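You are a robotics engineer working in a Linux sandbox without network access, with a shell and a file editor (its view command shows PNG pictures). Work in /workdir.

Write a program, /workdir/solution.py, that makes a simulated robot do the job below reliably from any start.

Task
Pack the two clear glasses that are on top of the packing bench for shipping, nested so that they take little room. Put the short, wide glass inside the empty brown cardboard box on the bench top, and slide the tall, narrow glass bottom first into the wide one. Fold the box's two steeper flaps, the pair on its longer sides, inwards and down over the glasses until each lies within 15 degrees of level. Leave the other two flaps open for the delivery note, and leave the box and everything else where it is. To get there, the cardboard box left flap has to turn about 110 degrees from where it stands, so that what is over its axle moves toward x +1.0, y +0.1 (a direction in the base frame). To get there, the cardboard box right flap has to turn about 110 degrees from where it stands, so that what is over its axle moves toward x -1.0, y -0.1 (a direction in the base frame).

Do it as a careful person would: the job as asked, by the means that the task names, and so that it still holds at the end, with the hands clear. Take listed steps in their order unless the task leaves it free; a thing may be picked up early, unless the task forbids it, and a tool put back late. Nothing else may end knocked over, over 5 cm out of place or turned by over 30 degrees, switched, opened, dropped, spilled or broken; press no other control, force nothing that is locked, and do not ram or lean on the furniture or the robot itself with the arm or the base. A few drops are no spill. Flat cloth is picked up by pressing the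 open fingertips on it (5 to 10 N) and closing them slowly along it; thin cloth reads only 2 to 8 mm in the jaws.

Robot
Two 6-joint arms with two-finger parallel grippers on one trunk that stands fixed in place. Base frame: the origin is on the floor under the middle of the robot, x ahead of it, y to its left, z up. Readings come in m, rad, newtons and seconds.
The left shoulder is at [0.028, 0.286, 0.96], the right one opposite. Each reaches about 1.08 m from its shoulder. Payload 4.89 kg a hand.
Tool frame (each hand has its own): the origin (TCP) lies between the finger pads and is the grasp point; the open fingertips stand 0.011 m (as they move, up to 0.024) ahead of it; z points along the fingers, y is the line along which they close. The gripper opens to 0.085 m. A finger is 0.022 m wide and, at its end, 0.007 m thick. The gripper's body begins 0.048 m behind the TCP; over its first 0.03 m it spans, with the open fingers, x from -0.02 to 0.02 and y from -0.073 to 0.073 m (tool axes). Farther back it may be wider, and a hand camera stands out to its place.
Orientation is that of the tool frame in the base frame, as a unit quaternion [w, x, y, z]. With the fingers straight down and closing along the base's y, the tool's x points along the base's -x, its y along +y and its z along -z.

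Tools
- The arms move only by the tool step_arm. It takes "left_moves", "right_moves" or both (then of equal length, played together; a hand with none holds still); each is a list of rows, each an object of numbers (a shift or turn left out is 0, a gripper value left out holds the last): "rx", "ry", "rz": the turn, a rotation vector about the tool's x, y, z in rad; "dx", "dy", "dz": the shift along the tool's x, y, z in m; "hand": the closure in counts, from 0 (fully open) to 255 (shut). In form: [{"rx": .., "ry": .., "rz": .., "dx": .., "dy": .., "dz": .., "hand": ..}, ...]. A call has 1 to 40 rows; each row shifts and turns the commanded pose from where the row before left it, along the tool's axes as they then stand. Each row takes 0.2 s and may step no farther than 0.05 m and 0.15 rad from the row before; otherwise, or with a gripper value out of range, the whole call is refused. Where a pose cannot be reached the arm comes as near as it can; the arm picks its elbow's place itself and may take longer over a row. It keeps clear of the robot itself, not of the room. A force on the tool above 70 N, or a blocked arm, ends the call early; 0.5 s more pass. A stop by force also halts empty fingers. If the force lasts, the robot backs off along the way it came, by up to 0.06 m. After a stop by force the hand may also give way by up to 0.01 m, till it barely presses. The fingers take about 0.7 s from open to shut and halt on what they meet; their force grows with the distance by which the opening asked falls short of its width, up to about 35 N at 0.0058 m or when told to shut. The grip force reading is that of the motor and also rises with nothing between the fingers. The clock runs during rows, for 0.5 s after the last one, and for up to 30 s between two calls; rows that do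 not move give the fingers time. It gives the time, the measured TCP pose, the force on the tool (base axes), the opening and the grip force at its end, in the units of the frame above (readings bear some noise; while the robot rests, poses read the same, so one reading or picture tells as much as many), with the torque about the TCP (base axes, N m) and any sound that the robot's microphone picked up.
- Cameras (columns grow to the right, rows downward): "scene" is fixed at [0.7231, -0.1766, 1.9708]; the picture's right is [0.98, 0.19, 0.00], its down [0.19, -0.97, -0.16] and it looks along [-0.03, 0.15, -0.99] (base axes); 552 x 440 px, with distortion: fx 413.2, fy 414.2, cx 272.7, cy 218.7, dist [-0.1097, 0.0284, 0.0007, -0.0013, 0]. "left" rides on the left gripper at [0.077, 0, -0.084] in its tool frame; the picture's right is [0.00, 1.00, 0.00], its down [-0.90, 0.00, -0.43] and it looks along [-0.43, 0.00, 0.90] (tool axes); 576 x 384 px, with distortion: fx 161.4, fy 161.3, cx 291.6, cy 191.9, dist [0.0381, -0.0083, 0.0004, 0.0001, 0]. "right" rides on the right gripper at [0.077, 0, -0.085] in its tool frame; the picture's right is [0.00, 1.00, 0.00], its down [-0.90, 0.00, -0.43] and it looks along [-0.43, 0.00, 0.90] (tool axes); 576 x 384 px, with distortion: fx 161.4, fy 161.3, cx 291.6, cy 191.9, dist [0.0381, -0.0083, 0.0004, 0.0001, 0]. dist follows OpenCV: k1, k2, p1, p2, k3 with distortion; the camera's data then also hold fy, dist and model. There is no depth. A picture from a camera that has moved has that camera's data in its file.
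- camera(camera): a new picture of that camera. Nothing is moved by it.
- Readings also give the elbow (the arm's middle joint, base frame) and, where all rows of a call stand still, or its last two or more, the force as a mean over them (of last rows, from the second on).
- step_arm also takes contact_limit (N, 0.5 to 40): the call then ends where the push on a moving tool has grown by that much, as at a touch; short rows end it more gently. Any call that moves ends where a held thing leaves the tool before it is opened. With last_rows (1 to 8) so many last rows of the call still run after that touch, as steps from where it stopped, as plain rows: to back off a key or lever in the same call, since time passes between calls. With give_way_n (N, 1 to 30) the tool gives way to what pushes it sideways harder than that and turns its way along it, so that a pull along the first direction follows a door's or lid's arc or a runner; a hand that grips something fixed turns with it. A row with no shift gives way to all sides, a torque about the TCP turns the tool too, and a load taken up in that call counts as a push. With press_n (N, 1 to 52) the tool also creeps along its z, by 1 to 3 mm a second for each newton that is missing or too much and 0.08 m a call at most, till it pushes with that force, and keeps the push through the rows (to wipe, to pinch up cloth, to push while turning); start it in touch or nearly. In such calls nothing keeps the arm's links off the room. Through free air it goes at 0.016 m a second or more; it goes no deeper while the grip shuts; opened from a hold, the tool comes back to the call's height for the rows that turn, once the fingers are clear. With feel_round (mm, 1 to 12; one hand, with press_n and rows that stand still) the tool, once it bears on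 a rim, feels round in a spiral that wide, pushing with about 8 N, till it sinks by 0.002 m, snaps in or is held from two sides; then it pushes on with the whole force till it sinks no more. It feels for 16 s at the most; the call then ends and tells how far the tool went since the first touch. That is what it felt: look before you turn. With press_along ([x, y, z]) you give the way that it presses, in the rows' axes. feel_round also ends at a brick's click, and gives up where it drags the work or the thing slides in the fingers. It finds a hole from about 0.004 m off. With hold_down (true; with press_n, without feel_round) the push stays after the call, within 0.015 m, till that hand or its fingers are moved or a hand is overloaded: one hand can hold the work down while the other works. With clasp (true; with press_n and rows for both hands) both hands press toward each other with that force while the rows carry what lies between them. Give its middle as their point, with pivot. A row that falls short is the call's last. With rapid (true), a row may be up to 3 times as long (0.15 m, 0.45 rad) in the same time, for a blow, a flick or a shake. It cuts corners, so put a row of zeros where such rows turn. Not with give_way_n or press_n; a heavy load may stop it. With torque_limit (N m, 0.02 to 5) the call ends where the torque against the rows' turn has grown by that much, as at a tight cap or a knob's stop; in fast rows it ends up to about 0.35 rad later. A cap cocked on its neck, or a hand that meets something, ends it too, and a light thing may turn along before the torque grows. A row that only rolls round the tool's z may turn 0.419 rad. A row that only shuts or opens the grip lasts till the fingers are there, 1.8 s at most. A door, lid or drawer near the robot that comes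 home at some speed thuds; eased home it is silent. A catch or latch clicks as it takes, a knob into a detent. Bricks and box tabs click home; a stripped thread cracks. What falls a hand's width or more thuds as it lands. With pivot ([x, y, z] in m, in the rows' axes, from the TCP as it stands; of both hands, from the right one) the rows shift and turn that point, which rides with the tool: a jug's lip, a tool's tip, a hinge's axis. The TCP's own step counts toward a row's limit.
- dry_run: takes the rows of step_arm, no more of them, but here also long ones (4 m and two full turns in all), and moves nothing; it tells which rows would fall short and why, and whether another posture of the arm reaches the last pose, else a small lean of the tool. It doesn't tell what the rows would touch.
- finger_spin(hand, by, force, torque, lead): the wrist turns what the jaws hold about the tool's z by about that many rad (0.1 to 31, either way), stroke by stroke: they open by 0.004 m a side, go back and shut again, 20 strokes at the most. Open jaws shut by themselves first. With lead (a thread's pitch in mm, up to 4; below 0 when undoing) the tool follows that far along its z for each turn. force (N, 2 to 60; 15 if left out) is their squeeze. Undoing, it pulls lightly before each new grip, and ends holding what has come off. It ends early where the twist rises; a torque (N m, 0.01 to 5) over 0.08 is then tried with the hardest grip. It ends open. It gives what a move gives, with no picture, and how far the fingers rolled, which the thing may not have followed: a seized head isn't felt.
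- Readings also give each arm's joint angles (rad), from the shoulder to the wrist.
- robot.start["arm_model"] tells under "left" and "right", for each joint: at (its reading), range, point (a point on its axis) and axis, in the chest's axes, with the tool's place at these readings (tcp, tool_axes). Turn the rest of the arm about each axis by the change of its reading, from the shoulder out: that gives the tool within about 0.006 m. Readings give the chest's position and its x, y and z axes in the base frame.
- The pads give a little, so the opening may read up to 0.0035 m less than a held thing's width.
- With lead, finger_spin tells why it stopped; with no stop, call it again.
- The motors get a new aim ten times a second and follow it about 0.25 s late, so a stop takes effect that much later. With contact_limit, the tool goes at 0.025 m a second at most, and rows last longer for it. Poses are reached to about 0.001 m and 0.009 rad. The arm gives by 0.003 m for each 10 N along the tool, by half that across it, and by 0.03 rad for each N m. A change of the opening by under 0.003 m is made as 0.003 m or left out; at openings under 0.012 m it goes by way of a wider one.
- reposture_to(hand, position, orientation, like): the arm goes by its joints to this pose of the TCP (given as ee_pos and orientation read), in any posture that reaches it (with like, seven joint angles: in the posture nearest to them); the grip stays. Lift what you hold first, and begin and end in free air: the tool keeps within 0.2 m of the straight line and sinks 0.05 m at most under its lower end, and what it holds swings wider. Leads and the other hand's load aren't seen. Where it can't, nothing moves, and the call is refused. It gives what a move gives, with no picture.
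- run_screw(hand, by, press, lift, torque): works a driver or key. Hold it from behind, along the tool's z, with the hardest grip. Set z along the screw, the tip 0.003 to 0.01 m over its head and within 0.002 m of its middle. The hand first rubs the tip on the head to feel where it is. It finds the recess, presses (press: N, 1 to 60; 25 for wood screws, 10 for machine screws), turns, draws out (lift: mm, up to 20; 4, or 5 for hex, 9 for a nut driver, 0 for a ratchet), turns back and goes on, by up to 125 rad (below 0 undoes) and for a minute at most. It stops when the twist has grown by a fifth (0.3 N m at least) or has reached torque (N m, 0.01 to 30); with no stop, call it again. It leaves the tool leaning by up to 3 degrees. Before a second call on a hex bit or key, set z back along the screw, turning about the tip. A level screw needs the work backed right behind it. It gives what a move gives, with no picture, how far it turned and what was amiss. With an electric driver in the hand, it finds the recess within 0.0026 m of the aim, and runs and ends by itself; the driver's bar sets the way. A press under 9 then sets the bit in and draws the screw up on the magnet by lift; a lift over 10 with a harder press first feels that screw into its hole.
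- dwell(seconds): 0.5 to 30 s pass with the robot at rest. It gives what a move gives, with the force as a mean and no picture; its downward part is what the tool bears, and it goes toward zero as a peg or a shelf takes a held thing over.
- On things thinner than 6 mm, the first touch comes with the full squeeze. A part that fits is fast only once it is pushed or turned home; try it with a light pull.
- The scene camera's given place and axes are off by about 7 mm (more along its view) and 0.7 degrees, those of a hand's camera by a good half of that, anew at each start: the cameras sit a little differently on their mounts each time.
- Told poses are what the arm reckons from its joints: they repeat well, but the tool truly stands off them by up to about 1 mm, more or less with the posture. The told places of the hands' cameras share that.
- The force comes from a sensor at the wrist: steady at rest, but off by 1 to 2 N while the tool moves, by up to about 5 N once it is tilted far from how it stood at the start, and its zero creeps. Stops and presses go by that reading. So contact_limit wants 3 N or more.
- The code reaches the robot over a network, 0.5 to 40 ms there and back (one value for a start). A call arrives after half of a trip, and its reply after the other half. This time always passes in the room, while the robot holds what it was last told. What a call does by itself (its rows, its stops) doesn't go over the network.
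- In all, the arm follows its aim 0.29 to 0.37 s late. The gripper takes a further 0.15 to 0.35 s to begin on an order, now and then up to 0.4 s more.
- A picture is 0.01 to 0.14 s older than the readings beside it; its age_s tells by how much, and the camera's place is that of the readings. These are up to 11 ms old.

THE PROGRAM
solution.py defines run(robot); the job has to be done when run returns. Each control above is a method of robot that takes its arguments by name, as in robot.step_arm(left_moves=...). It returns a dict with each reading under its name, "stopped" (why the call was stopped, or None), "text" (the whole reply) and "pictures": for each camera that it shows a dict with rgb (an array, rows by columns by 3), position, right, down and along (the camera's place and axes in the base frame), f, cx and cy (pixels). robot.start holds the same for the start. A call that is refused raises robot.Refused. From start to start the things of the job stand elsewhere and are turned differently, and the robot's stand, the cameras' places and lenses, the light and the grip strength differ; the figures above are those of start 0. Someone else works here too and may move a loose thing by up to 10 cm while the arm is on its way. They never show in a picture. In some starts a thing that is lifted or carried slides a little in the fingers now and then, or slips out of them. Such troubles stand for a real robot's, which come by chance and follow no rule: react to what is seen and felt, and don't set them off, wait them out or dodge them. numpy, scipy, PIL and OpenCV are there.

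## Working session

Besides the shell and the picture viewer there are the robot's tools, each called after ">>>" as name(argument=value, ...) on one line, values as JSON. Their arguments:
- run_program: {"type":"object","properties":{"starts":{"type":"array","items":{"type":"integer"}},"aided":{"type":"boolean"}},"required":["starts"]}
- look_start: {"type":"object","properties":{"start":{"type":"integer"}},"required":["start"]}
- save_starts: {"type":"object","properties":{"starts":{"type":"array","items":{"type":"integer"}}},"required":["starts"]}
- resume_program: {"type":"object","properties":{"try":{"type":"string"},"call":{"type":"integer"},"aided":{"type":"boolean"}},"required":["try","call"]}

Start 0 reads:
t: 0.0
left_ee_pos: [0.4332, 0.1912, 1.2634]
left_orientation: [0.0, -0.001, 1.0, -0.001]
left_ft_force: [0.0, 0.0, 0.0]
left_ft_torque: [0.0, 0.0, 0.0]
left_finger_gap: 0.0853
left_gripper_force: 0.0
left_joint angles: [0.237, -0.131, 0.0, 1.379, 1.25, 1.569, 0.241]
left_elbow: [0.0043, 0.4261, 1.381]
right_ee_pos: [0.5229, -0.2027, 1.2095]
right_orientation: [0.002, 0.001, 1.0, 0.0]
right_ft_force: [0.0, 0.0, 0.0]
right_ft_torque: [0.0, 0.0, 0.0]
right_finger_gap: 0.0853
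right_gripper_force: 0.2
right_joint angles: [0.175, 0.016, 0.0, 1.386, 1.403, 1.573, 0.176]
right_elbow: [0.065, -0.4121, 1.3851]
chest position: [-0.0, 0.0002, 0.9599]
chest axes: [[1.0, 0.0, 0.0], [0.0, 1.0, 0.0], [0.0, 0.0, 1.0]]
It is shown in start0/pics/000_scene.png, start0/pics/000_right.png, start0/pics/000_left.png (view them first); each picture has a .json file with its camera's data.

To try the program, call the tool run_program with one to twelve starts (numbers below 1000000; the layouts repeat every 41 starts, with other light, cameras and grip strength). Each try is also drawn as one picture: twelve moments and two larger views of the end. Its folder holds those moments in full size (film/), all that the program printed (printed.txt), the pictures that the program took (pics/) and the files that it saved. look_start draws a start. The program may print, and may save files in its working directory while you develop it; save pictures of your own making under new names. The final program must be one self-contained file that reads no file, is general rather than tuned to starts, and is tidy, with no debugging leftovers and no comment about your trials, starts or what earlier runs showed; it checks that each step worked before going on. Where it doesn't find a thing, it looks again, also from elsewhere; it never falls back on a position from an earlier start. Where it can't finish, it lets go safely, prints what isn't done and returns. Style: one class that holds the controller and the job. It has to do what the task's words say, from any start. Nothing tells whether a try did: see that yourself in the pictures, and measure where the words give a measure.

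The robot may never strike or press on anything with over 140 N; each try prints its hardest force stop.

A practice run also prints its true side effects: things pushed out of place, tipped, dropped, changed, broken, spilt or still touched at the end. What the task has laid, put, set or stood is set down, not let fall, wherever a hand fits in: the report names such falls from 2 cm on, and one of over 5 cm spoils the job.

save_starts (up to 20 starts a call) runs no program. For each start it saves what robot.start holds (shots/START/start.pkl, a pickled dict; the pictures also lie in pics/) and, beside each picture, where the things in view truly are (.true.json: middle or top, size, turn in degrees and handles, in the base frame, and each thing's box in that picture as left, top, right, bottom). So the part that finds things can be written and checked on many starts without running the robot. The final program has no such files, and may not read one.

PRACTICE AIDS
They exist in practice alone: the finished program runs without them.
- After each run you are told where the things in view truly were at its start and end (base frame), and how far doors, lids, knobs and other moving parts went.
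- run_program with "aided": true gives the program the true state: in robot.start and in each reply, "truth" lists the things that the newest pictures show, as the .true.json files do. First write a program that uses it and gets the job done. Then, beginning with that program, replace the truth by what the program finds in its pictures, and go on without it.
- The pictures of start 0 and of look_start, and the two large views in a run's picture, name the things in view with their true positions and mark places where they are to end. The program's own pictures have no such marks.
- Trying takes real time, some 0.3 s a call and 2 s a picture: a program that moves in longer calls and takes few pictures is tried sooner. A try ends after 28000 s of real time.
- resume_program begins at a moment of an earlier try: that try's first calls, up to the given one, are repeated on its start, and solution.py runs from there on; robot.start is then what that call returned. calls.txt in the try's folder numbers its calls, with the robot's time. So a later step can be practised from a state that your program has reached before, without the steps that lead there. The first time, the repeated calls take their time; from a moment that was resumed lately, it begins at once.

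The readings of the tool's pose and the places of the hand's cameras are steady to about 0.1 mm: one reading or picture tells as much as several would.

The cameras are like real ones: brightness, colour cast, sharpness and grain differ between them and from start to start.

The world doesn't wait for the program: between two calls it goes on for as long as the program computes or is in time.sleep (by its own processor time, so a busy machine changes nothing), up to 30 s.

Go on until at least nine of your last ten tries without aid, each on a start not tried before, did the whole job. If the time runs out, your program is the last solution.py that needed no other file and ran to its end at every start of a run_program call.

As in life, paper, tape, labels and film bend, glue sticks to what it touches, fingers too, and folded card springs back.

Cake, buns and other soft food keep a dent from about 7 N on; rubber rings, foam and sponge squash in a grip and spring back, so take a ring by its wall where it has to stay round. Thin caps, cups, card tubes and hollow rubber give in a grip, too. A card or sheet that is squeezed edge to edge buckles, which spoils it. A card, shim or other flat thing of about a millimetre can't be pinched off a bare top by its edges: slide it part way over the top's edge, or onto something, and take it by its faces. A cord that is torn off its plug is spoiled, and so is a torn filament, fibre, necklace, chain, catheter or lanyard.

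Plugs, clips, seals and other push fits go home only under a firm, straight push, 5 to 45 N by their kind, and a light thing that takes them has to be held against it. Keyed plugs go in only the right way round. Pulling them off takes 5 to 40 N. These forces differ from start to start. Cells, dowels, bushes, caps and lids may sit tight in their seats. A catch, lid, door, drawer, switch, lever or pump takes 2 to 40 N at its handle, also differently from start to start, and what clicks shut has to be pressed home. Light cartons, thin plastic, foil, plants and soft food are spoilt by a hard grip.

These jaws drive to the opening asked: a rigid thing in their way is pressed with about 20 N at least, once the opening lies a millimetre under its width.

```bash
cd /workdir && ls -laR . | head -50 && cat start0/pics/*.json && nproc && free -g && python3 -c "import numpy, scipy, cv2, sys; print(sys.version, numpy.__version__, scipy.__version__, cv2.__version__)"
```

```text
.:
total 16
drwxr-xr-x  4 agent agent 4096 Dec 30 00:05 .
drwxr-xr-x 22 root  root  4096 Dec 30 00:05 ..
drwxr-xr-x  2 agent agent 4096 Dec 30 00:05 pics
drwxr-xr-x  3 agent agent 4096 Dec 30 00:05 start0

./pics:
total 8
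drwxr-xr-x 2 agent agent 4096 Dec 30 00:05 .
drwxr-xr-x 4 agent agent 4096 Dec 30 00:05 ..

./start0:
total 12
drwxr-xr-x 3 agent agent 4096 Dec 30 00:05 .
drwxr-xr-x 4 agent agent 4096 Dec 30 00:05 ..
drwxr-xr-x 2 agent agent 4096 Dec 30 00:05 pics

./start0/pics:
total 1060
drwxr-xr-x 2 agent agent   4096 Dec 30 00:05 .
drwxr-xr-x 3 agent agent   4096 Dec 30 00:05 ..
-rw-r--r-- 1 agent agent    273 Jan  1  1970 000_left.json
-rw-r--r-- 1 agent agent 347985 Jan  1  1970 000_left.png
-rw-r--r-- 1 agent agent    276 Jan  1  1970 000_right.json
-rw-r--r-- 1 agent agent 334143 Jan  1  1970 000_right.png
-rw-r--r-- 1 agent agent    277 Jan  1  1970 000_scene.json
-rw-r--r-- 1 agent agent 378911 Jan  1  1970 000_scene.png
{"position": [0.3557, 0.1925, 1.3482], "right": [-0.0009, 1.0, -0.0013], "down": [0.902, 0.0014, 0.4318], "along": [0.4318, -0.0009, -0.902], "f": 161.4, "cx": 291.6, "cy": 191.9, "fy": 161.3, "dist": [0.0381, -0.0083, 0.0004, 0.0001, 0], "model": "radial", "age_s": 0.033}{"position": [0.4458, -0.2022, 1.2947], "right": [0.0027, 1.0, -0.0008], "down": [0.9009, -0.0021, 0.4339], "along": [0.4339, -0.0019, -0.9009], "f": 161.4, "cx": 291.6, "cy": 191.9, "fy": 161.3, "dist": [0.0381, -0.0083, 0.0004, 0.0001, 0], "model": "radial", "age_s": 0.031}{"position": [0.7231, -0.1766, 1.9708], "right": [0.9819, 0.1894, 0.0], "down": [0.1871, -0.9698, -0.1565], "along": [-0.0296, 0.1537, -0.9877], "f": 413.2, "cx": 272.7, "cy": 218.7, "fy": 414.2, "dist": [-0.1097, 0.0284, 0.0007, -0.0013, 0], "model": "radial", "age_s": 0.025}2
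               total        used        free      shared  buff/cache   available
Mem:               3           0           3           0           0           3
Swap:              0           0           0
3.13.15 (main, Aug  5 2026, 12:25:43) [GCC 15.3.0] 2.3.5 1.16.1 4.12.0
```

View /workdir/start0/pics/000_scene.png

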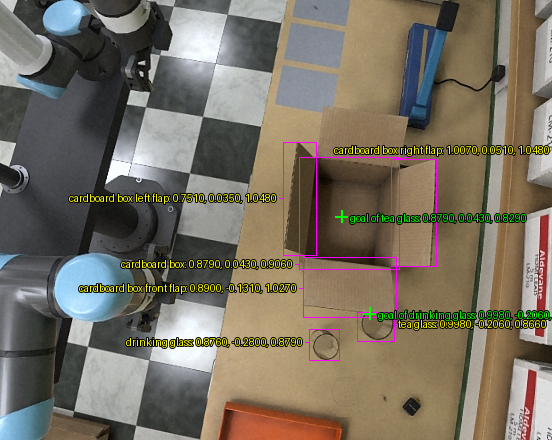

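View /workdir/start0/pics/000_right.png

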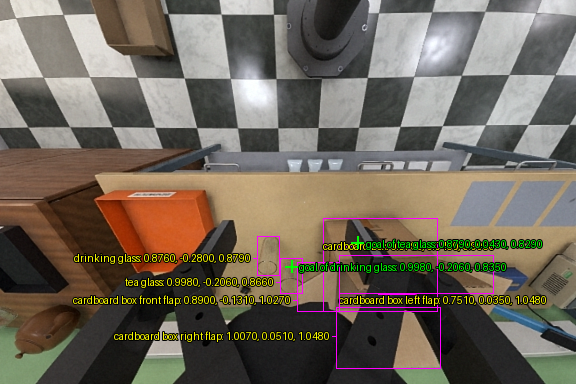

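View /workdir/start0/pics/000_left.png

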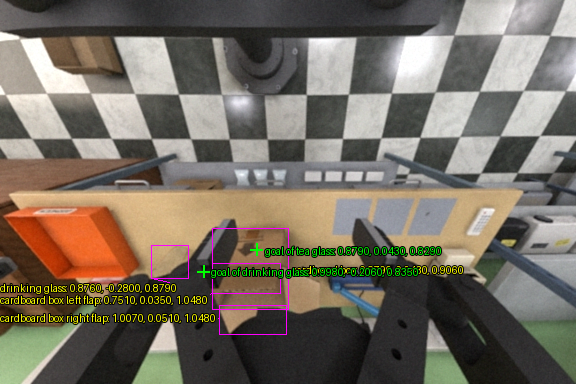

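>>> save_starts(starts=[0,1,2,3,4,5,6,7,8,9,10,11,12,13,14,15,16,17,18,19])

```text
shots/0: start.pkl, pics/000_scene.true.json, pics/000_right.true.json, pics/000_left.true.json
shots/1: start.pkl, pics/000_scene.true.json, pics/000_right.true.json, pics/000_left.true.json
shots/2: start.pkl, pics/000_scene.true.json, pics/000_right.true.json, pics/000_left.true.json
shots/3: start.pkl, pics/000_scene.true.json, pics/000_right.true.json, pics/000_left.true.json
shots/4: start.pkl, pics/000_scene.true.json, pics/000_right.true.json, pics/000_left.true.json
shots/5: start.pkl, pics/000_scene.true.json, pics/000_right.true.json, pics/000_left.true.json
shots/6: start.pkl, pics/000_scene.true.json, pics/000_right.true.json, pics/000_left.true.json
shots/7: start.pkl, pics/000_scene.true.json, pics/000_right.true.json, pics/000_left.true.json
shots/8: start.pkl, pics/000_scene.true.json, pics/000_right.true.json, pics/000_left.true.json
shots/9: start.pkl, pics/000_scene.true.json, pics/000_right.true.json, pics/000_left.true.json
shots/10: start.pkl, pics/000_scene.true.json, pics/000_right.true.json, pics/000_left.true.json
shots/11: start.pkl, pics/000_scene.true.json, pics/000_right.true.json, pics/000_left.true.json
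shots/12: start.pkl, pics/000_scene.true.json, pics/000_right.true.json, pics/000_left.true.json
shots/13: start.pkl, pics/000_scene.true.json, pics/000_right.true.json, pics/000_left.true.json
shots/14: start.pkl, pics/000_scene.true.json, pics/000_right.true.json, pics/000_left.true.json
shots/15: start.pkl, pics/000_scene.true.json, pics/000_right.true.json, pics/000_left.true.json
shots/16: start.pkl, pics/000_scene.true.json, pics/000_right.true.json, pics/000_left.true.json
shots/17: start.pkl, pics/000_scene.true.json, pics/000_right.true.json, pics/000_left.true.json
shots/18: start.pkl, pics/000_scene.true.json, pics/000_right.true.json, pics/000_left.true.json
shots/19: start.pkl, pics/000_scene.true.json, pics/000_right.true.json, pics/000_left.true.json
```

```bash
cd /workdir && ls -R shots/0 && cat shots/0/pics/000_scene.true.json && python3 -c "
import pickle
d=pickle.load(open('shots/0/start.pkl','rb'))
for k,v in d.items():
    if k=='pictures':
        for c,p in v.items(): print(c,{a:(b if a!='rgb' else b.shape) for a,b in p.items()})
    else: print(k,repr(v))
"
```

```text
shots/0:
pics
start.pkl

shots/0/pics:
000_left.json
000_left.png
000_left.true.json
000_right.json
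000_right.png
000_right.true.json
000_scene.json
000_scene.png
000_scene.true.json
{"time_s": 0.0, "things": [{"name": "tea glass", "centre": [0.998, -0.206, 0.866], "size": [0.08, 0.078, 0.092], "yaw": -99.0, "tilt": 0, "foot_top_z": [0.82, 0.912], "box": [357, 312, 394, 341]}, {"name": "cardboard box", "centre": [0.879, 0.043, 0.906], "size": [0.208, 0.248, 0.172], "yaw": 4.0, "tilt": 0, "foot_top_z": [0.82, 0.992], "box": [299, 157, 399, 269]}, {"name": "drinking glass", "centre": [0.876, -0.28, 0.879], "size": [0.065, 0.063, 0.118], "yaw": -41.0, "tilt": 0, "foot_top_z": [0.82, 0.938], "box": [309, 329, 339, 360]}, {"name": "cardboard box left flap", "centre": [0.751, 0.035, 1.048], "handles": [[0.728, 0.034, 1.098]], "moves": "turns", "axis": [0.06, -1.0, 0.0], "pivot": [0.777, 0.037, 0.992], "now": 25.0, "shut_open": [-90.0, 60.0], "box": [283, 142, 316, 255]}, {"name": "cardboard box right flap", "centre": [1.007, 0.051, 1.048], "handles": [[1.03, 0.052, 1.098]], "moves": "turns", "axis": [-0.06, 1.0, 0.0], "pivot": [0.981, 0.049, 0.992], "now": 25.0, "shut_open": [-90.0, 60.0], "box": [391, 159, 436, 266]}, {"name": "cardboard box front flap", "centre": [0.89, -0.131, 1.027], "handles": [[0.893, -0.178, 1.055]], "moves": "turns", "axis": [1.0, 0.06, 0.0], "pivot": [0.886, -0.079, 0.997], "now": 60.0, "shut_open": [-90.0, 60.0], "box": [303, 257, 396, 317]}]}stopped None
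text 't: 0.0\nleft_ee_pos: [0.4332, 0.1912, 1.2634]\nleft_orientation: [0.0, -0.001, 1.0, -0.001]\nleft_ft_force: [0.0, 0.0, 0.0]\nleft_ft_torque: [0.0, 0.0, 0.0]\nleft_finger_gap: 0.0853\nleft_gripper_force: 0.0\nleft_joint angles: [0.237, -0.131, 0.0, 1.379, 1.25, 1.569, 0.241]\nleft_elbow: [0.0043, 0.4261, 1.381]\nright_ee_pos: [0.5229, -0.2027, 1.2095]\nright_orientation: [0.002, 0.001, 1.0, 0.0]\nright_ft_force: [0.0, 0.0, 0.0]\nright_ft_torque: [0.0, 0.0, 0.0]\nright_finger_gap: 0.0853\nright_gripper_force: 0.2\nright_joint angles: [0.175, 0.016, 0.0, 1.386, 1.403, 1.573, 0.176]\nright_elbow: [0.065, -0.4121, 1.3851]\nchest position: [-0.0, 0.0002, 0.9599]\nchest axes: [[1.0, 0.0, 0.0], [0.0, 1.0, 0.0], [0.0, 0.0, 1.0]]'
t 0.0
left_ee_pos [0.4332, 0.1912, 1.2634]
left_orientation [0.0, -0.001, 1.0, -0.001]
left_ft_force [0.0, 0.0, 0.0]
left_ft_torque [0.0, 0.0, 0.0]
left_finger_gap 0.0853
left_gripper_force 0.0
left_joint angles [0.237, -0.131, 0.0, 1.379, 1.25, 1.569, 0.241]
left_elbow [0.0043, 0.4261, 1.381]
right_ee_pos [0.5229, -0.2027, 1.2095]
right_orientation [0.002, 0.001, 1.0, 0.0]
right_ft_force [0.0, 0.0, 0.0]
right_ft_torque [0.0, 0.0, 0.0]
right_finger_gap 0.0853
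right_gripper_force 0.2
right_joint angles [0.175, 0.016, 0.0, 1.386, 1.403, 1.573, 0.176]
right_elbow [0.065, -0.4121, 1.3851]
chest position [-0.0, 0.0002, 0.9599]
chest axes [[1.0, 0.0, 0.0], [0.0, 1.0, 0.0], [0.0, 0.0, 1.0]]
scene {'position': array([ 0.7231, -0.1766,  1.9708]), 'right': array([0.9819, 0.1894, 0.    ]), 'down': array([ 0.1871, -0.9698, -0.1565]), 'along': array([-0.0296,  0.1537, -0.9877]), 'f': 413.2, 'cx': 272.7, 'cy': 218.7, 'fy': 414.2, 'dist': array([-0.1097,  0.0284,  0.0007, -0.0013,  0.    ]), 'model': 'radial', 'age_s': 0.025, 'rgb': (440, 552, 3)}
right {'position': array([ 0.4458, -0.2022,  1.2947]), 'right': array([ 2.7e-03,  1.0e+00, -8.0e-04]), 'down': array([ 0.9009, -0.0021,  0.4339]), 'along': array([ 0.4339, -0.0019, -0.9009]), 'f': 161.4, 'cx': 291.6, 'cy': 191.9, 'fy': 161.3, 'dist': array([ 0.0381, -0.0083,  0.0004,  0.0001,  0.    ]), 'model': 'radial', 'age_s': 0.031, 'rgb': (384, 576, 3)}
left {'position': array([0.3557, 0.1925, 1.3482]), 'right': array([-9.0e-04,  1.0e+00, -1.3e-03]), 'down': array([0.902 , 0.0014, 0.4318]), 'along': array([ 4.318e-01, -9.000e-04, -9.020e-01]), 'f': 161.4, 'cx': 291.6, 'cy': 191.9, 'fy': 161.3, 'dist': array([ 0.0381, -0.0083,  0.0004,  0.0001,  0.    ]), 'model': 'radial', 'age_s': 0.033, 'rgb': (384, 576, 3)}
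arm_model {'left': {'at': [0.23806, -0.13107, 0.0, 1.37951, 1.24913, 1.56957, 0.23998], 'range': [[-2.96706, 2.96706], [-1.65806, 1.95477], [0.0, 0.0], [0.03491, 2.86234], [-1.15192, 4.76475], [-2.96706, 2.96706], [-3.05433, 3.05433]], 'point': [[0.06, 0.42, 0.0], [0.0275, 0.2859, 0.0], [0.0275, 0.2859, 0.0], [0.0044, 0.4263, 0.4214], [0.3657, 0.3386, 0.5456], [0.3357, 0.2152, 0.5456], [0.4329, 0.1914, 0.4456]], 'axis': [[0.0, 0.0, -1.0], [0.2359, 0.9718, 0.0], [0.0, 0.0, 0.0], [0.2359, 0.9718, 0.0], [-0.2359, -0.9718, 0.0], [0.9718, -0.2359, 0.0008], [-0.0004, 0.0014, 1.0]], 'slides': [False, False, False, False, False, False, False], 'tcp': [0.433, 0.1912, 0.3036], 'tool_axes': [[-1.0, -0.0019, -0.0004], [-0.0019, 1.0, -0.0014], [0.0004, -0.0014, -1.0]]}, 'right': {'at': [0.17418, 0.01536, 0.0, 1.38527, 1.40324, 1.57219, 0.17575], 'range': [[-2.96706, 2.96706], [-1.65806, 1.95477], [0.0, 0.0], [0.03491, 2.86234], [-1.15192, 4.76475], [-2.96706, 2.96706], [-3.05433, 3.05433]], 'point': [[0.06, -0.42, 0.0], [0.0361, -0.2841, 0.0], [0.0361, -0.2841, 0.0], [0.0652, -0.412, 0.4249], [0.4457, -0.345, 0.4913], [0.4237, -0.2199, 0.4913], [0.5225, -0.2027, 0.3916]], 'axis': [[0.0, 0.0, 1.0], [-0.1733, 0.9849, 0.0], [0.0, 0.0, 0.0], [-0.1733, 0.9849, 0.0], [0.1733, -0.9849, 0.0], [-0.9849, -0.1733, -0.0025], [0.0027, -0.0009, -1.0]], 'slides': [False, False, False, False, False, False, False], 'tcp': [0.5229, -0.2028, 0.2495], 'tool_axes': [[-1.0, 0.0015, -0.0027], [0.0015, 1.0, -0.0009], [0.0027, -0.0009, -1.0]]}}
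```

```bash
cd /workdir && python3 -c "
import json,pickle
for s in range(20):
    print('---',s)
    seen={}
    for c in ['scene','left','right']:
        for t in json.load(open(f'shots/{s}/pics/000_{c}.true.json'))['things']:
            seen.setdefault(t['name'],t)
    for n,t in sorted(seen.items()):
        t=dict(t);t.pop('box');t.pop('name');t.pop('moves',0);t.pop('shut_open',0)
        print('  ',n,t)
    d=pickle.load(open(f'shots/{s}/start.pkl','rb'))
    print('  ',d['left_ee_pos'],d['right_ee_pos'],d['chest position'],d['pictures']['scene']['position'],d['pictures']['scene']['f'],d['pictures']['left']['f'],d['pictures']['scene']['rgb'].shape,d['pictures']['left']['rgb'].shape)
"
```

```text
--- 0
   cardboard box {'centre': [0.879, 0.043, 0.906], 'size': [0.208, 0.248, 0.172], 'yaw': 4.0, 'tilt': 0, 'foot_top_z': [0.82, 0.992]}
   cardboard box front flap {'centre': [0.89, -0.131, 1.027], 'handles': [[0.893, -0.178, 1.055]], 'axis': [1.0, 0.06, 0.0], 'pivot': [0.886, -0.079, 0.997], 'now': 60.0}
   cardboard box left flap {'centre': [0.751, 0.035, 1.048], 'handles': [[0.728, 0.034, 1.098]], 'axis': [0.06, -1.0, 0.0], 'pivot': [0.777, 0.037, 0.992], 'now': 25.0}
   cardboard box right flap {'centre': [1.007, 0.051, 1.048], 'handles': [[1.03, 0.052, 1.098]], 'axis': [-0.06, 1.0, 0.0], 'pivot': [0.981, 0.049, 0.992], 'now': 25.0}
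   drinking glass {'centre': [0.876, -0.28, 0.879], 'size': [0.065, 0.063, 0.118], 'yaw': -41.0, 'tilt': 0, 'foot_top_z': [0.82, 0.938]}
   tea glass {'centre': [0.998, -0.206, 0.866], 'size': [0.08, 0.078, 0.092], 'yaw': -99.0, 'tilt': 0, 'foot_top_z': [0.82, 0.912]}
   [0.4332, 0.1912, 1.2634] [0.5229, -0.2027, 1.2095] [-0.0, 0.0002, 0.9599] [ 0.7231 -0.1766  1.9708] 413.2 161.4 (440, 552, 3) (384, 576, 3)
--- 1
   cardboard box {'centre': [0.756, 0.173, 0.906], 'size': [0.208, 0.248, 0.172], 'yaw': -122.0, 'tilt': 0, 'foot_top_z': [0.82, 0.992]}
   cardboard box front flap {'centre': [0.607, 0.264, 1.027], 'handles': [[0.567, 0.289, 1.055]], 'axis': [-0.52, -0.85, 0.0], 'pivot': [0.652, 0.237, 0.997], 'now': 60.0}
   cardboard box left flap {'centre': [0.823, 0.282, 1.048], 'handles': [[0.835, 0.302, 1.098]], 'axis': [-0.85, 0.52, 0.0], 'pivot': [0.809, 0.26, 0.992], 'now': 25.0}
   cardboard box right flap {'centre': [0.689, 0.064, 1.048], 'handles': [[0.677, 0.044, 1.098]], 'axis': [0.85, -0.52, 0.0], 'pivot': [0.703, 0.086, 0.992], 'now': 25.0}
   drinking glass {'centre': [0.706, -0.302, 0.879], 'size': [0.065, 0.063, 0.118], 'yaw': 160.0, 'tilt': 0, 'foot_top_z': [0.82, 0.938]}
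   tea glass {'centre': [0.984, -0.326, 0.866], 'size': [0.08, 0.078, 0.092], 'yaw': 168.0, 'tilt': 0, 'foot_top_z': [0.82, 0.912]}
   [0.3522, 0.1633, 1.3204] [0.4473, -0.1571, 1.2495] [-0.0001, 0.0001, 0.9601] [ 0.523  -0.0204  2.0037] 450.0 161.4 (440, 552, 3) (384, 576, 3)
--- 2
   cardboard box {'centre': [0.803, 0.092, 0.906], 'size': [0.208, 0.248, 0.172], 'yaw': -115.0, 'tilt': 0, 'foot_top_z': [0.82, 0.992]}
   cardboard box front flap {'centre': [0.645, 0.167, 1.027], 'handles': [[0.603, 0.187, 1.055]], 'axis': [-0.43, -0.9, 0.0], 'pivot': [0.693, 0.144, 0.997], 'now': 60.0}
   cardboard box left flap {'centre': [0.858, 0.208, 1.048], 'handles': [[0.868, 0.229, 1.098]], 'axis': [-0.9, 0.43, 0.0], 'pivot': [0.847, 0.184, 0.992], 'now': 25.0}
   cardboard box right flap {'centre': [0.748, -0.024, 1.048], 'handles': [[0.738, -0.045, 1.098]], 'axis': [0.9, -0.43, 0.0], 'pivot': [0.759, 0.0, 0.992], 'now': 25.0}
   drinking glass {'centre': [0.816, -0.197, 0.879], 'size': [0.065, 0.063, 0.118], 'yaw': 152.0, 'tilt': 0, 'foot_top_z': [0.82, 0.938]}
   tea glass {'centre': [0.984, -0.118, 0.866], 'size': [0.08, 0.078, 0.092], 'yaw': 13.0, 'tilt': 0, 'foot_top_z': [0.82, 0.912]}
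   [0.3631, 0.1373, 1.27] [0.3665, -0.1284, 1.3104] [-0.0001, -0.0001, 0.9602] [ 0.3711 -0.0532  1.8916] 499.9 161.4 (440, 552, 3) (384, 576, 3)
--- 3
   cardboard box {'centre': [0.857, 0.125, 0.906], 'size': [0.208, 0.248, 0.172], 'yaw': 117.0, 'tilt': 0, 'foot_top_z': [0.82, 0.992]}
   cardboard box back flap {'centre': [0.701, 0.047, 1.027], 'handles': [[0.659, 0.026, 1.055]], 'axis': [0.45, -0.89, 0.0], 'pivot': [0.748, 0.07, 0.997], 'now': 60.0}
   cardboard box left flap {'centre': [0.914, 0.011, 1.048], 'handles': [[0.925, -0.01, 1.098]], 'axis': [0.89, 0.45, 0.0], 'pivot': [0.903, 0.034, 0.992], 'now': 25.0}
   cardboard box right flap {'centre': [0.8, 0.239, 1.048], 'handles': [[0.789, 0.26, 1.098]], 'axis': [-0.89, -0.45, 0.0], 'pivot': [0.811, 0.216, 0.992], 'now': 25.0}
   drinking glass {'centre': [0.652, -0.321, 0.879], 'size': [0.065, 0.063, 0.118], 'yaw': 24.0, 'tilt': 0, 'foot_top_z': [0.82, 0.938]}
   tea glass {'centre': [0.865, -0.167, 0.866], 'size': [0.08, 0.078, 0.092], 'yaw': -155.0, 'tilt': 0, 'foot_top_z': [0.82, 0.912]}
   [0.4396, 0.1783, 1.2564] [0.3689, -0.1211, 1.2943] [-0.0002, -0.0002, 0.96] [0.7767 0.0413 2.0089] 444.7 161.4 (440, 552, 3) (384, 576, 3)
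--- 4
   cardboard box {'centre': [0.871, 0.108, 0.906], 'size': [0.208, 0.248, 0.172], 'yaw': -129.0, 'tilt': 0, 'foot_top_z': [0.82, 0.992]}
   cardboard box left flap {'centre': [0.951, 0.207, 1.048], 'handles': [[0.966, 0.225, 1.098]], 'axis': [-0.78, 0.63, 0.0], 'pivot': [0.935, 0.187, 0.992], 'now': 25.0}
   cardboard box right flap {'centre': [0.791, 0.009, 1.048], 'handles': [[0.776, -0.009, 1.098]], 'axis': [0.78, -0.63, 0.0], 'pivot': [0.807, 0.029, 0.992], 'now': 25.0}
   drinking glass {'centre': [0.875, -0.285, 0.879], 'size': [0.065, 0.063, 0.118], 'yaw': 69.0, 'tilt': 0, 'foot_top_z': [0.82, 0.938]}
   tea glass {'centre': [0.932, -0.13, 0.866], 'size': [0.08, 0.078, 0.092], 'yaw': -70.0, 'tilt': 0, 'foot_top_z': [0.82, 0.912]}
   [0.3449, 0.1766, 1.3007] [0.3525, -0.1628, 1.3324] [-0.0, 0.0001, 0.9599] [0.632  0.0988 2.0067] 377.8 161.4 (440, 552, 3) (384, 576, 3)
--- 5
   cardboard box {'centre': [0.884, 0.155, 0.906], 'size': [0.208, 0.248, 0.172], 'yaw': 179.0, 'tilt': 0, 'foot_top_z': [0.82, 0.992]}
   cardboard box back flap {'centre': [0.881, -0.019, 1.027], 'handles': [[0.881, -0.067, 1.055]], 'axis': [1.0, -0.02, 0.0], 'pivot': [0.882, 0.033, 0.997], 'now': 60.0}
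   cardboard box left flap {'centre': [1.012, 0.153, 1.048], 'handles': [[1.035, 0.153, 1.098]], 'axis': [0.02, 1.0, 0.0], 'pivot': [0.986, 0.153, 0.992], 'now': 25.0}
   cardboard box right flap {'centre': [0.756, 0.157, 1.048], 'handles': [[0.733, 0.157, 1.098]], 'axis': [-0.02, -1.0, 0.0], 'pivot': [0.782, 0.157, 0.992], 'now': 25.0}
   drinking glass {'centre': [0.642, -0.159, 0.879], 'size': [0.065, 0.063, 0.118], 'yaw': 76.0, 'tilt': 0, 'foot_top_z': [0.82, 0.938]}
   tea glass {'centre': [0.835, -0.12, 0.866], 'size': [0.08, 0.078, 0.092], 'yaw': -165.0, 'tilt': 0, 'foot_top_z': [0.82, 0.912]}
   [0.3256, 0.2119, 1.3125] [0.5196, -0.2092, 1.2081] [-0.0, -0.0, 0.9603] [ 0.654  -0.1453  1.9761] 366.8 161.4 (440, 552, 3) (384, 576, 3)
--- 6
   cardboard box {'centre': [0.782, 0.046, 0.906], 'size': [0.208, 0.248, 0.172], 'yaw': -155.0, 'tilt': 0, 'foot_top_z': [0.82, 0.992]}
   cardboard box front flap {'centre': [0.709, 0.205, 1.027], 'handles': [[0.69, 0.247, 1.055]], 'axis': [-0.91, -0.42, 0.0], 'pivot': [0.731, 0.157, 0.997], 'now': 60.0}
   cardboard box left flap {'centre': [0.898, 0.099, 1.048], 'handles': [[0.919, 0.109, 1.098]], 'axis': [-0.42, 0.91, 0.0], 'pivot': [0.875, 0.088, 0.992], 'now': 25.0}
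   cardboard box right flap {'centre': [0.666, -0.007, 1.048], 'handles': [[0.645, -0.017, 1.098]], 'axis': [0.42, -0.91, 0.0], 'pivot': [0.689, 0.004, 0.992], 'now': 25.0}
   drinking glass {'centre': [0.711, -0.233, 0.879], 'size': [0.065, 0.063, 0.118], 'yaw': -108.0, 'tilt': 0, 'foot_top_z': [0.82, 0.938]}
   tea glass {'centre': [0.866, -0.389, 0.866], 'size': [0.08, 0.078, 0.092], 'yaw': 161.0, 'tilt': 0, 'foot_top_z': [0.82, 0.912]}
   [0.4458, 0.1618, 1.2499] [0.4006, -0.2528, 1.2999] [-0.0, -0.0, 0.9601] [0.9103 0.1032 1.9147] 354.8 161.4 (440, 552, 3) (384, 576, 3)
--- 7
   cardboard box {'centre': [0.89, 0.026, 0.906], 'size': [0.208, 0.248, 0.172], 'yaw': -74.0, 'tilt': 0, 'foot_top_z': [0.82, 0.992]}
   cardboard box left flap {'centre': [0.855, 0.149, 1.048], 'handles': [[0.849, 0.171, 1.098]], 'axis': [-0.96, -0.27, 0.0], 'pivot': [0.862, 0.124, 0.992], 'now': 25.0}
   cardboard box right flap {'centre': [0.925, -0.097, 1.048], 'handles': [[0.931, -0.119, 1.098]], 'axis': [0.96, 0.27, 0.0], 'pivot': [0.918, -0.072, 0.992], 'now': 25.0}
   drinking glass {'centre': [0.921, -0.351, 0.879], 'size': [0.065, 0.063, 0.118], 'yaw': 133.0, 'tilt': 0, 'foot_top_z': [0.82, 0.938]}
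   tea glass {'centre': [0.798, -0.309, 0.866], 'size': [0.08, 0.078, 0.092], 'yaw': -103.0, 'tilt': 0, 'foot_top_z': [0.82, 0.912]}
   [0.3767, 0.0961, 1.2952] [0.4054, -0.2451, 1.2811] [0.0001, -0.0001, 0.96] [0.6412 0.0453 1.9708] 450.7 161.4 (440, 552, 3) (384, 576, 3)
--- 8
   cardboard box {'centre': [0.857, 0.098, 0.906], 'size': [0.208, 0.248, 0.172], 'yaw': 43.0, 'tilt': 0, 'foot_top_z': [0.82, 0.992]}
   cardboard box left flap {'centre': [0.764, 0.011, 1.048], 'handles': [[0.747, -0.005, 1.098]], 'axis': [0.68, -0.73, 0.0], 'pivot': [0.783, 0.028, 0.992], 'now': 25.0}
   cardboard box right flap {'centre': [0.95, 0.185, 1.048], 'handles': [[0.967, 0.201, 1.098]], 'axis': [-0.68, 0.73, 0.0], 'pivot': [0.931, 0.168, 0.992], 'now': 25.0}
   drinking glass {'centre': [0.716, -0.343, 0.879], 'size': [0.065, 0.063, 0.118], 'yaw': 141.0, 'tilt': 0, 'foot_top_z': [0.82, 0.938]}
   tea glass {'centre': [0.944, -0.179, 0.866], 'size': [0.08, 0.078, 0.092], 'yaw': -2.0, 'tilt': 0, 'foot_top_z': [0.82, 0.912]}
   [0.3584, 0.1503, 1.3206] [0.3484, -0.1708, 1.3167] [0.0001, 0.0002, 0.9602] [0.9015 0.0545 1.9947] 341.8 161.4 (440, 552, 3) (384, 576, 3)
--- 9
   cardboard box {'centre': [0.822, 0.092, 0.906], 'size': [0.208, 0.248, 0.172], 'yaw': 13.0, 'tilt': 0, 'foot_top_z': [0.82, 0.992]}
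   cardboard box left flap {'centre': [0.697, 0.064, 1.048], 'handles': [[0.675, 0.059, 1.098]], 'axis': [0.22, -0.98, 0.0], 'pivot': [0.722, 0.07, 0.992], 'now': 25.0}
   cardboard box right flap {'centre': [0.947, 0.12, 1.048], 'handles': [[0.969, 0.125, 1.098]], 'axis': [-0.22, 0.98, 0.0], 'pivot': [0.922, 0.114, 0.992], 'now': 25.0}
   drinking glass {'centre': [0.709, -0.212, 0.879], 'size': [0.065, 0.063, 0.118], 'yaw': 124.0, 'tilt': 0, 'foot_top_z': [0.82, 0.938]}
   tea glass {'centre': [0.833, -0.321, 0.866], 'size': [0.08, 0.078, 0.092], 'yaw': -72.0, 'tilt': 0, 'foot_top_z': [0.82, 0.912]}
   [0.3694, 0.1191, 1.2974] [0.3627, -0.138, 1.2706] [0.0001, 0.0001, 0.96] [ 0.6774 -0.3463  1.935 ] 425.7 161.4 (440, 552, 3) (384, 576, 3)
--- 10
   cardboard box {'centre': [0.775, 0.163, 0.906], 'size': [0.208, 0.248, 0.172], 'yaw': 116.0, 'tilt': 0, 'foot_top_z': [0.82, 0.992]}
   cardboard box back flap {'centre': [0.619, 0.086, 1.027], 'handles': [[0.576, 0.065, 1.055]], 'axis': [0.44, -0.9, 0.0], 'pivot': [0.666, 0.109, 0.997], 'now': 60.0}
   cardboard box left flap {'centre': [0.831, 0.048, 1.048], 'handles': [[0.842, 0.027, 1.098]], 'axis': [0.9, 0.44, 0.0], 'pivot': [0.82, 0.071, 0.992], 'now': 25.0}
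   cardboard box right flap {'centre': [0.719, 0.278, 1.048], 'handles': [[0.708, 0.299, 1.098]], 'axis': [-0.9, -0.44, 0.0], 'pivot': [0.73, 0.255, 0.992], 'now': 25.0}
   drinking glass {'centre': [0.9, -0.201, 0.879], 'size': [0.065, 0.063, 0.118], 'yaw': 24.0, 'tilt': 0, 'foot_top_z': [0.82, 0.938]}
   tea glass {'centre': [0.721, -0.391, 0.866], 'size': [0.08, 0.078, 0.092], 'yaw': -75.0, 'tilt': 0, 'foot_top_z': [0.82, 0.912]}
   [0.4452, 0.164, 1.2311] [0.4319, -0.1954, 1.2539] [-0.0001, 0.0, 0.96] [0.6803 0.026  2.0074] 422.9 161.4 (440, 552, 3) (384, 576, 3)
--- 11
   cardboard box {'centre': [0.855, 0.065, 0.906], 'size': [0.208, 0.248, 0.172], 'yaw': -74.0, 'tilt': 0, 'foot_top_z': [0.82, 0.992]}
   cardboard box front flap {'centre': [0.687, 0.017, 1.027], 'handles': [[0.642, 0.004, 1.055]], 'axis': [0.28, -0.96, 0.0], 'pivot': [0.738, 0.031, 0.997], 'now': 60.0}
   cardboard box left flap {'centre': [0.82, 0.188, 1.048], 'handles': [[0.813, 0.21, 1.098]], 'axis': [-0.96, -0.28, 0.0], 'pivot': [0.827, 0.163, 0.992], 'now': 25.0}
   cardboard box right flap {'centre': [0.89, -0.058, 1.048], 'handles': [[0.897, -0.08, 1.098]], 'axis': [0.96, 0.28, 0.0], 'pivot': [0.883, -0.033, 0.992], 'now': 25.0}
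   drinking glass {'centre': [0.714, -0.347, 0.879], 'size': [0.065, 0.063, 0.118], 'yaw': -103.0, 'tilt': 0, 'foot_top_z': [0.82, 0.938]}
   tea glass {'centre': [0.937, -0.337, 0.866], 'size': [0.08, 0.078, 0.092], 'yaw': 127.0, 'tilt': 0, 'foot_top_z': [0.82, 0.912]}
   [0.4516, 0.145, 1.2091] [0.4151, -0.2292, 1.2904] [0.0001, 0.0001, 0.9601] [ 0.7401 -0.0172  1.9685] 388.4 161.4 (440, 552, 3) (384, 576, 3)
--- 12
   cardboard box {'centre': [0.775, 0.139, 0.906], 'size': [0.208, 0.248, 0.172], 'yaw': 136.0, 'tilt': 0, 'foot_top_z': [0.82, 0.992]}
   cardboard box back flap {'centre': [0.655, 0.013, 1.027], 'handles': [[0.622, -0.021, 1.055]], 'axis': [0.72, -0.69, 0.0], 'pivot': [0.691, 0.051, 0.997], 'now': 60.0}
   cardboard box left flap {'centre': [0.867, 0.051, 1.048], 'handles': [[0.884, 0.035, 1.098]], 'axis': [0.69, 0.72, 0.0], 'pivot': [0.849, 0.069, 0.992], 'now': 25.0}
   cardboard box right flap {'centre': [0.683, 0.227, 1.048], 'handles': [[0.666, 0.243, 1.098]], 'axis': [-0.69, -0.72, 0.0], 'pivot': [0.701, 0.209, 0.992], 'now': 25.0}
   drinking glass {'centre': [0.667, -0.303, 0.879], 'size': [0.065, 0.063, 0.118], 'yaw': -69.0, 'tilt': 0, 'foot_top_z': [0.82, 0.938]}
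   tea glass {'centre': [0.951, -0.29, 0.866], 'size': [0.08, 0.078, 0.092], 'yaw': 85.0, 'tilt': 0, 'foot_top_z': [0.82, 0.912]}
   [0.3559, 0.1543, 1.2996] [0.3505, -0.1669, 1.2899] [0.0, -0.0, 0.9599] [0.6472 0.2046 1.9591] 502.3 161.4 (440, 552, 3) (384, 576, 3)
--- 13
   cardboard box {'centre': [0.82, 0.189, 0.906], 'size': [0.208, 0.248, 0.172], 'yaw': -139.0, 'tilt': 0, 'foot_top_z': [0.82, 0.992]}
   cardboard box front flap {'centre': [0.706, 0.321, 1.027], 'handles': [[0.675, 0.356, 1.055]], 'axis': [-0.75, -0.66, 0.0], 'pivot': [0.74, 0.281, 0.997], 'now': 60.0}
   cardboard box left flap {'centre': [0.916, 0.273, 1.048], 'handles': [[0.934, 0.288, 1.098]], 'axis': [-0.66, 0.75, 0.0], 'pivot': [0.897, 0.256, 0.992], 'now': 25.0}
   cardboard box right flap {'centre': [0.724, 0.105, 1.048], 'handles': [[0.706, 0.09, 1.098]], 'axis': [0.66, -0.75, 0.0], 'pivot': [0.743, 0.122, 0.992], 'now': 25.0}
   drinking glass {'centre': [0.95, -0.381, 0.879], 'size': [0.065, 0.063, 0.118], 'yaw': 151.0, 'tilt': 0, 'foot_top_z': [0.82, 0.938]}
   tea glass {'centre': [0.915, -0.114, 0.866], 'size': [0.08, 0.078, 0.092], 'yaw': 138.0, 'tilt': 0, 'foot_top_z': [0.82, 0.912]}
   [0.4819, 0.2872, 1.2507] [0.3885, -0.5925, 1.2086] [0.0, 0.0001, 0.96] [ 0.7928 -0.1347  2.1133] 347.6 161.4 (440, 552, 3) (384, 576, 3)
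--- 14
   cardboard box {'centre': [0.818, 0.105, 0.906], 'size': [0.208, 0.248, 0.172], 'yaw': -50.0, 'tilt': 0, 'foot_top_z': [0.82, 0.992]}
   cardboard box front flap {'centre': [0.684, -0.006, 1.027], 'handles': [[0.647, -0.036, 1.055]], 'axis': [0.64, -0.77, 0.0], 'pivot': [0.724, 0.027, 0.997], 'now': 60.0}
   cardboard box left flap {'centre': [0.737, 0.203, 1.048], 'handles': [[0.722, 0.221, 1.098]], 'axis': [-0.77, -0.64, 0.0], 'pivot': [0.753, 0.184, 0.992], 'now': 25.0}
   cardboard box right flap {'centre': [0.899, 0.007, 1.048], 'handles': [[0.914, -0.011, 1.098]], 'axis': [0.77, 0.64, 0.0], 'pivot': [0.883, 0.026, 0.992], 'now': 25.0}
   drinking glass {'centre': [0.785, -0.16, 0.879], 'size': [0.065, 0.063, 0.118], 'yaw': 151.0, 'tilt': 0, 'foot_top_z': [0.82, 0.938]}
   tea glass {'centre': [0.936, -0.234, 0.866], 'size': [0.08, 0.078, 0.092], 'yaw': 22.0, 'tilt': 0, 'foot_top_z': [0.82, 0.912]}
   [0.4231, 0.2155, 1.2734] [0.369, -0.1205, 1.3179] [0.0, 0.0001, 0.96] [ 0.8175 -0.2584  1.9251] 351.1 161.4 (440, 552, 3) (384, 576, 3)
--- 15
   cardboard box {'centre': [0.88, 0.127, 0.906], 'size': [0.208, 0.248, 0.172], 'yaw': -62.0, 'tilt': 0, 'foot_top_z': [0.82, 0.992]}
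   cardboard box front flap {'centre': [0.726, 0.045, 1.027], 'handles': [[0.685, 0.023, 1.055]], 'axis': [0.47, -0.88, 0.0], 'pivot': [0.772, 0.07, 0.997], 'now': 60.0}
   cardboard box left flap {'centre': [0.82, 0.24, 1.048], 'handles': [[0.809, 0.26, 1.098]], 'axis': [-0.88, -0.47, 0.0], 'pivot': [0.832, 0.217, 0.992], 'now': 25.0}
   cardboard box right flap {'centre': [0.94, 0.014, 1.048], 'handles': [[0.951, -0.006, 1.098]], 'axis': [0.88, 0.47, 0.0], 'pivot': [0.928, 0.037, 0.992], 'now': 25.0}
   drinking glass {'centre': [0.844, -0.152, 0.879], 'size': [0.065, 0.063, 0.118], 'yaw': 80.0, 'tilt': 0, 'foot_top_z': [0.82, 0.938]}
   tea glass {'centre': [0.945, -0.105, 0.866], 'size': [0.08, 0.078, 0.092], 'yaw': 174.0, 'tilt': 0, 'foot_top_z': [0.82, 0.912]}
   [0.3288, 0.2049, 1.3181] [0.4531, -0.1408, 1.2091] [0.0, -0.0, 0.9601] [ 0.7223 -0.1778  1.9625] 431.3 161.4 (440, 552, 3) (384, 576, 3)
--- 16
   cardboard box {'centre': [0.829, 0.085, 0.906], 'size': [0.208, 0.248, 0.172], 'yaw': 107.0, 'tilt': 0, 'foot_top_z': [0.82, 0.992]}
   cardboard box back flap {'centre': [0.662, 0.035, 1.027], 'handles': [[0.617, 0.021, 1.055]], 'axis': [0.29, -0.96, 0.0], 'pivot': [0.712, 0.05, 0.997], 'now': 60.0}
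   cardboard box left flap {'centre': [0.866, -0.037, 1.048], 'handles': [[0.872, -0.06, 1.098]], 'axis': [0.96, 0.29, 0.0], 'pivot': [0.858, -0.013, 0.992], 'now': 25.0}
   cardboard box right flap {'centre': [0.792, 0.207, 1.048], 'handles': [[0.786, 0.23, 1.098]], 'axis': [-0.96, -0.29, 0.0], 'pivot': [0.8, 0.183, 0.992], 'now': 25.0}
   drinking glass {'centre': [0.771, -0.296, 0.879], 'size': [0.065, 0.063, 0.118], 'yaw': 126.0, 'tilt': 0, 'foot_top_z': [0.82, 0.938]}
   tea glass {'centre': [0.984, -0.256, 0.866], 'size': [0.08, 0.078, 0.092], 'yaw': 8.0, 'tilt': 0, 'foot_top_z': [0.82, 0.912]}
   [0.3472, 0.1726, 1.3016] [0.3481, -0.6342, 1.2678] [0.0001, -0.0001, 0.9598] [0.8758 0.0794 2.0642] 392.8 161.4 (440, 552, 3) (384, 576, 3)
--- 17
   cardboard box {'centre': [0.819, 0.226, 0.906], 'size': [0.208, 0.248, 0.172], 'yaw': 91.0, 'tilt': 0, 'foot_top_z': [0.82, 0.992]}
   cardboard box back flap {'centre': [0.645, 0.224, 1.027], 'handles': [[0.597, 0.223, 1.055]], 'axis': [0.01, -1.0, 0.0], 'pivot': [0.697, 0.225, 0.997], 'now': 60.0}
   cardboard box left flap {'centre': [0.821, 0.098, 1.048], 'handles': [[0.821, 0.075, 1.098]], 'axis': [1.0, 0.01, 0.0], 'pivot': [0.82, 0.124, 0.992], 'now': 25.0}
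   cardboard box right flap {'centre': [0.817, 0.354, 1.048], 'handles': [[0.817, 0.377, 1.098]], 'axis': [-1.0, -0.01, 0.0], 'pivot': [0.818, 0.328, 0.992], 'now': 25.0}
   drinking glass {'centre': [0.84, -0.004, 0.879], 'size': [0.065, 0.063, 0.118], 'yaw': -139.0, 'tilt': 0, 'foot_top_z': [0.82, 0.938]}
   tea glass {'centre': [0.974, 0.023, 0.866], 'size': [0.08, 0.078, 0.092], 'yaw': -133.0, 'tilt': 0, 'foot_top_z': [0.82, 0.912]}
   [0.4085, 0.2412, 1.2836] [0.3957, -0.5624, 1.2085] [-0.0001, 0.0001, 0.9599] [ 0.8507 -0.0416  2.1142] 412.0 161.4 (440, 552, 3) (384, 576, 3)
--- 18
   cardboard box {'centre': [0.786, 0.025, 0.906], 'size': [0.208, 0.248, 0.172], 'yaw': 62.0, 'tilt': 0, 'foot_top_z': [0.82, 0.992]}
   cardboard box back flap {'centre': [0.632, 0.108, 1.027], 'handles': [[0.591, 0.13, 1.055]], 'axis': [-0.47, -0.88, 0.0], 'pivot': [0.679, 0.083, 0.997], 'now': 60.0}
   cardboard box left flap {'centre': [0.725, -0.088, 1.048], 'handles': [[0.714, -0.108, 1.098]], 'axis': [0.88, -0.47, 0.0], 'pivot': [0.738, -0.065, 0.992], 'now': 25.0}
   cardboard box right flap {'centre': [0.847, 0.138, 1.048], 'handles': [[0.858, 0.158, 1.098]], 'axis': [-0.88, 0.47, 0.0], 'pivot': [0.834, 0.115, 0.992], 'now': 25.0}
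   drinking glass {'centre': [0.7, -0.353, 0.879], 'size': [0.065, 0.063, 0.118], 'yaw': 16.0, 'tilt': 0, 'foot_top_z': [0.82, 0.938]}
   tea glass {'centre': [0.923, -0.308, 0.866], 'size': [0.08, 0.078, 0.092], 'yaw': 170.0, 'tilt': 0, 'foot_top_z': [0.82, 0.912]}
   [0.3719, 0.1123, 1.3129] [0.5059, -0.2417, 1.2349] [0.0, 0.0, 0.96] [ 0.7604 -0.2084  1.9632] 365.7 161.4 (440, 552, 3) (384, 576, 3)
--- 19
   cardboard box {'centre': [0.955, -0.13, 0.906], 'size': [0.208, 0.248, 0.172], 'yaw': 91.0, 'tilt': 0, 'foot_top_z': [0.82, 0.992]}
   cardboard box left flap {'centre': [0.956, -0.258, 1.048], 'handles': [[0.956, -0.281, 1.098]], 'axis': [1.0, 0.01, 0.0], 'pivot': [0.956, -0.232, 0.992], 'now': 25.0}
   cardboard box right flap {'centre': [0.954, -0.002, 1.048], 'handles': [[0.954, 0.021, 1.098]], 'axis': [-1.0, -0.01, 0.0], 'pivot': [0.954, -0.028, 0.992], 'now': 25.0}
   drinking glass {'centre': [0.737, -0.408, 0.879], 'size': [0.065, 0.063, 0.118], 'yaw': -121.0, 'tilt': 0, 'foot_top_z': [0.82, 0.938]}
   tea glass {'centre': [1.029, -0.342, 0.866], 'size': [0.08, 0.078, 0.092], 'yaw': 89.0, 'tilt': 0, 'foot_top_z': [0.82, 0.912]}
   [0.3848, 0.0487, 1.2788] [0.377, -0.2872, 1.3043] [-0.0, -0.0, 0.96] [ 0.8195 -0.1412  2.0009] 372.0 161.4 (440, 552, 3) (384, 576, 3)
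```

```bash
cd /workdir && mkdir -p view && python3 -c "
import pickle,cv2,numpy as np
ims=[]
for s in range(20):
    d=pickle.load(open(f'shots/{s}/start.pkl','rb'))
    im=d['pictures']['scene']['rgb'][:,:,::-1].copy()
    im=cv2.resize(im,(552,440))
    cv2.putText(im,str(s),(10,30),0,1,(0,255,255),2)
    ims.append(im)
for k in range(0,20,6):
    g=ims[k:k+6]
    while len(g)<6: g.append(np.zeros_like(ims[0]))
    cv2.imwrite(f'view/m{k//6}.png',np.vstack([np.hstack(g[:3]),np.hstack(g[3:])]))
"
```

```text
(no output)
```

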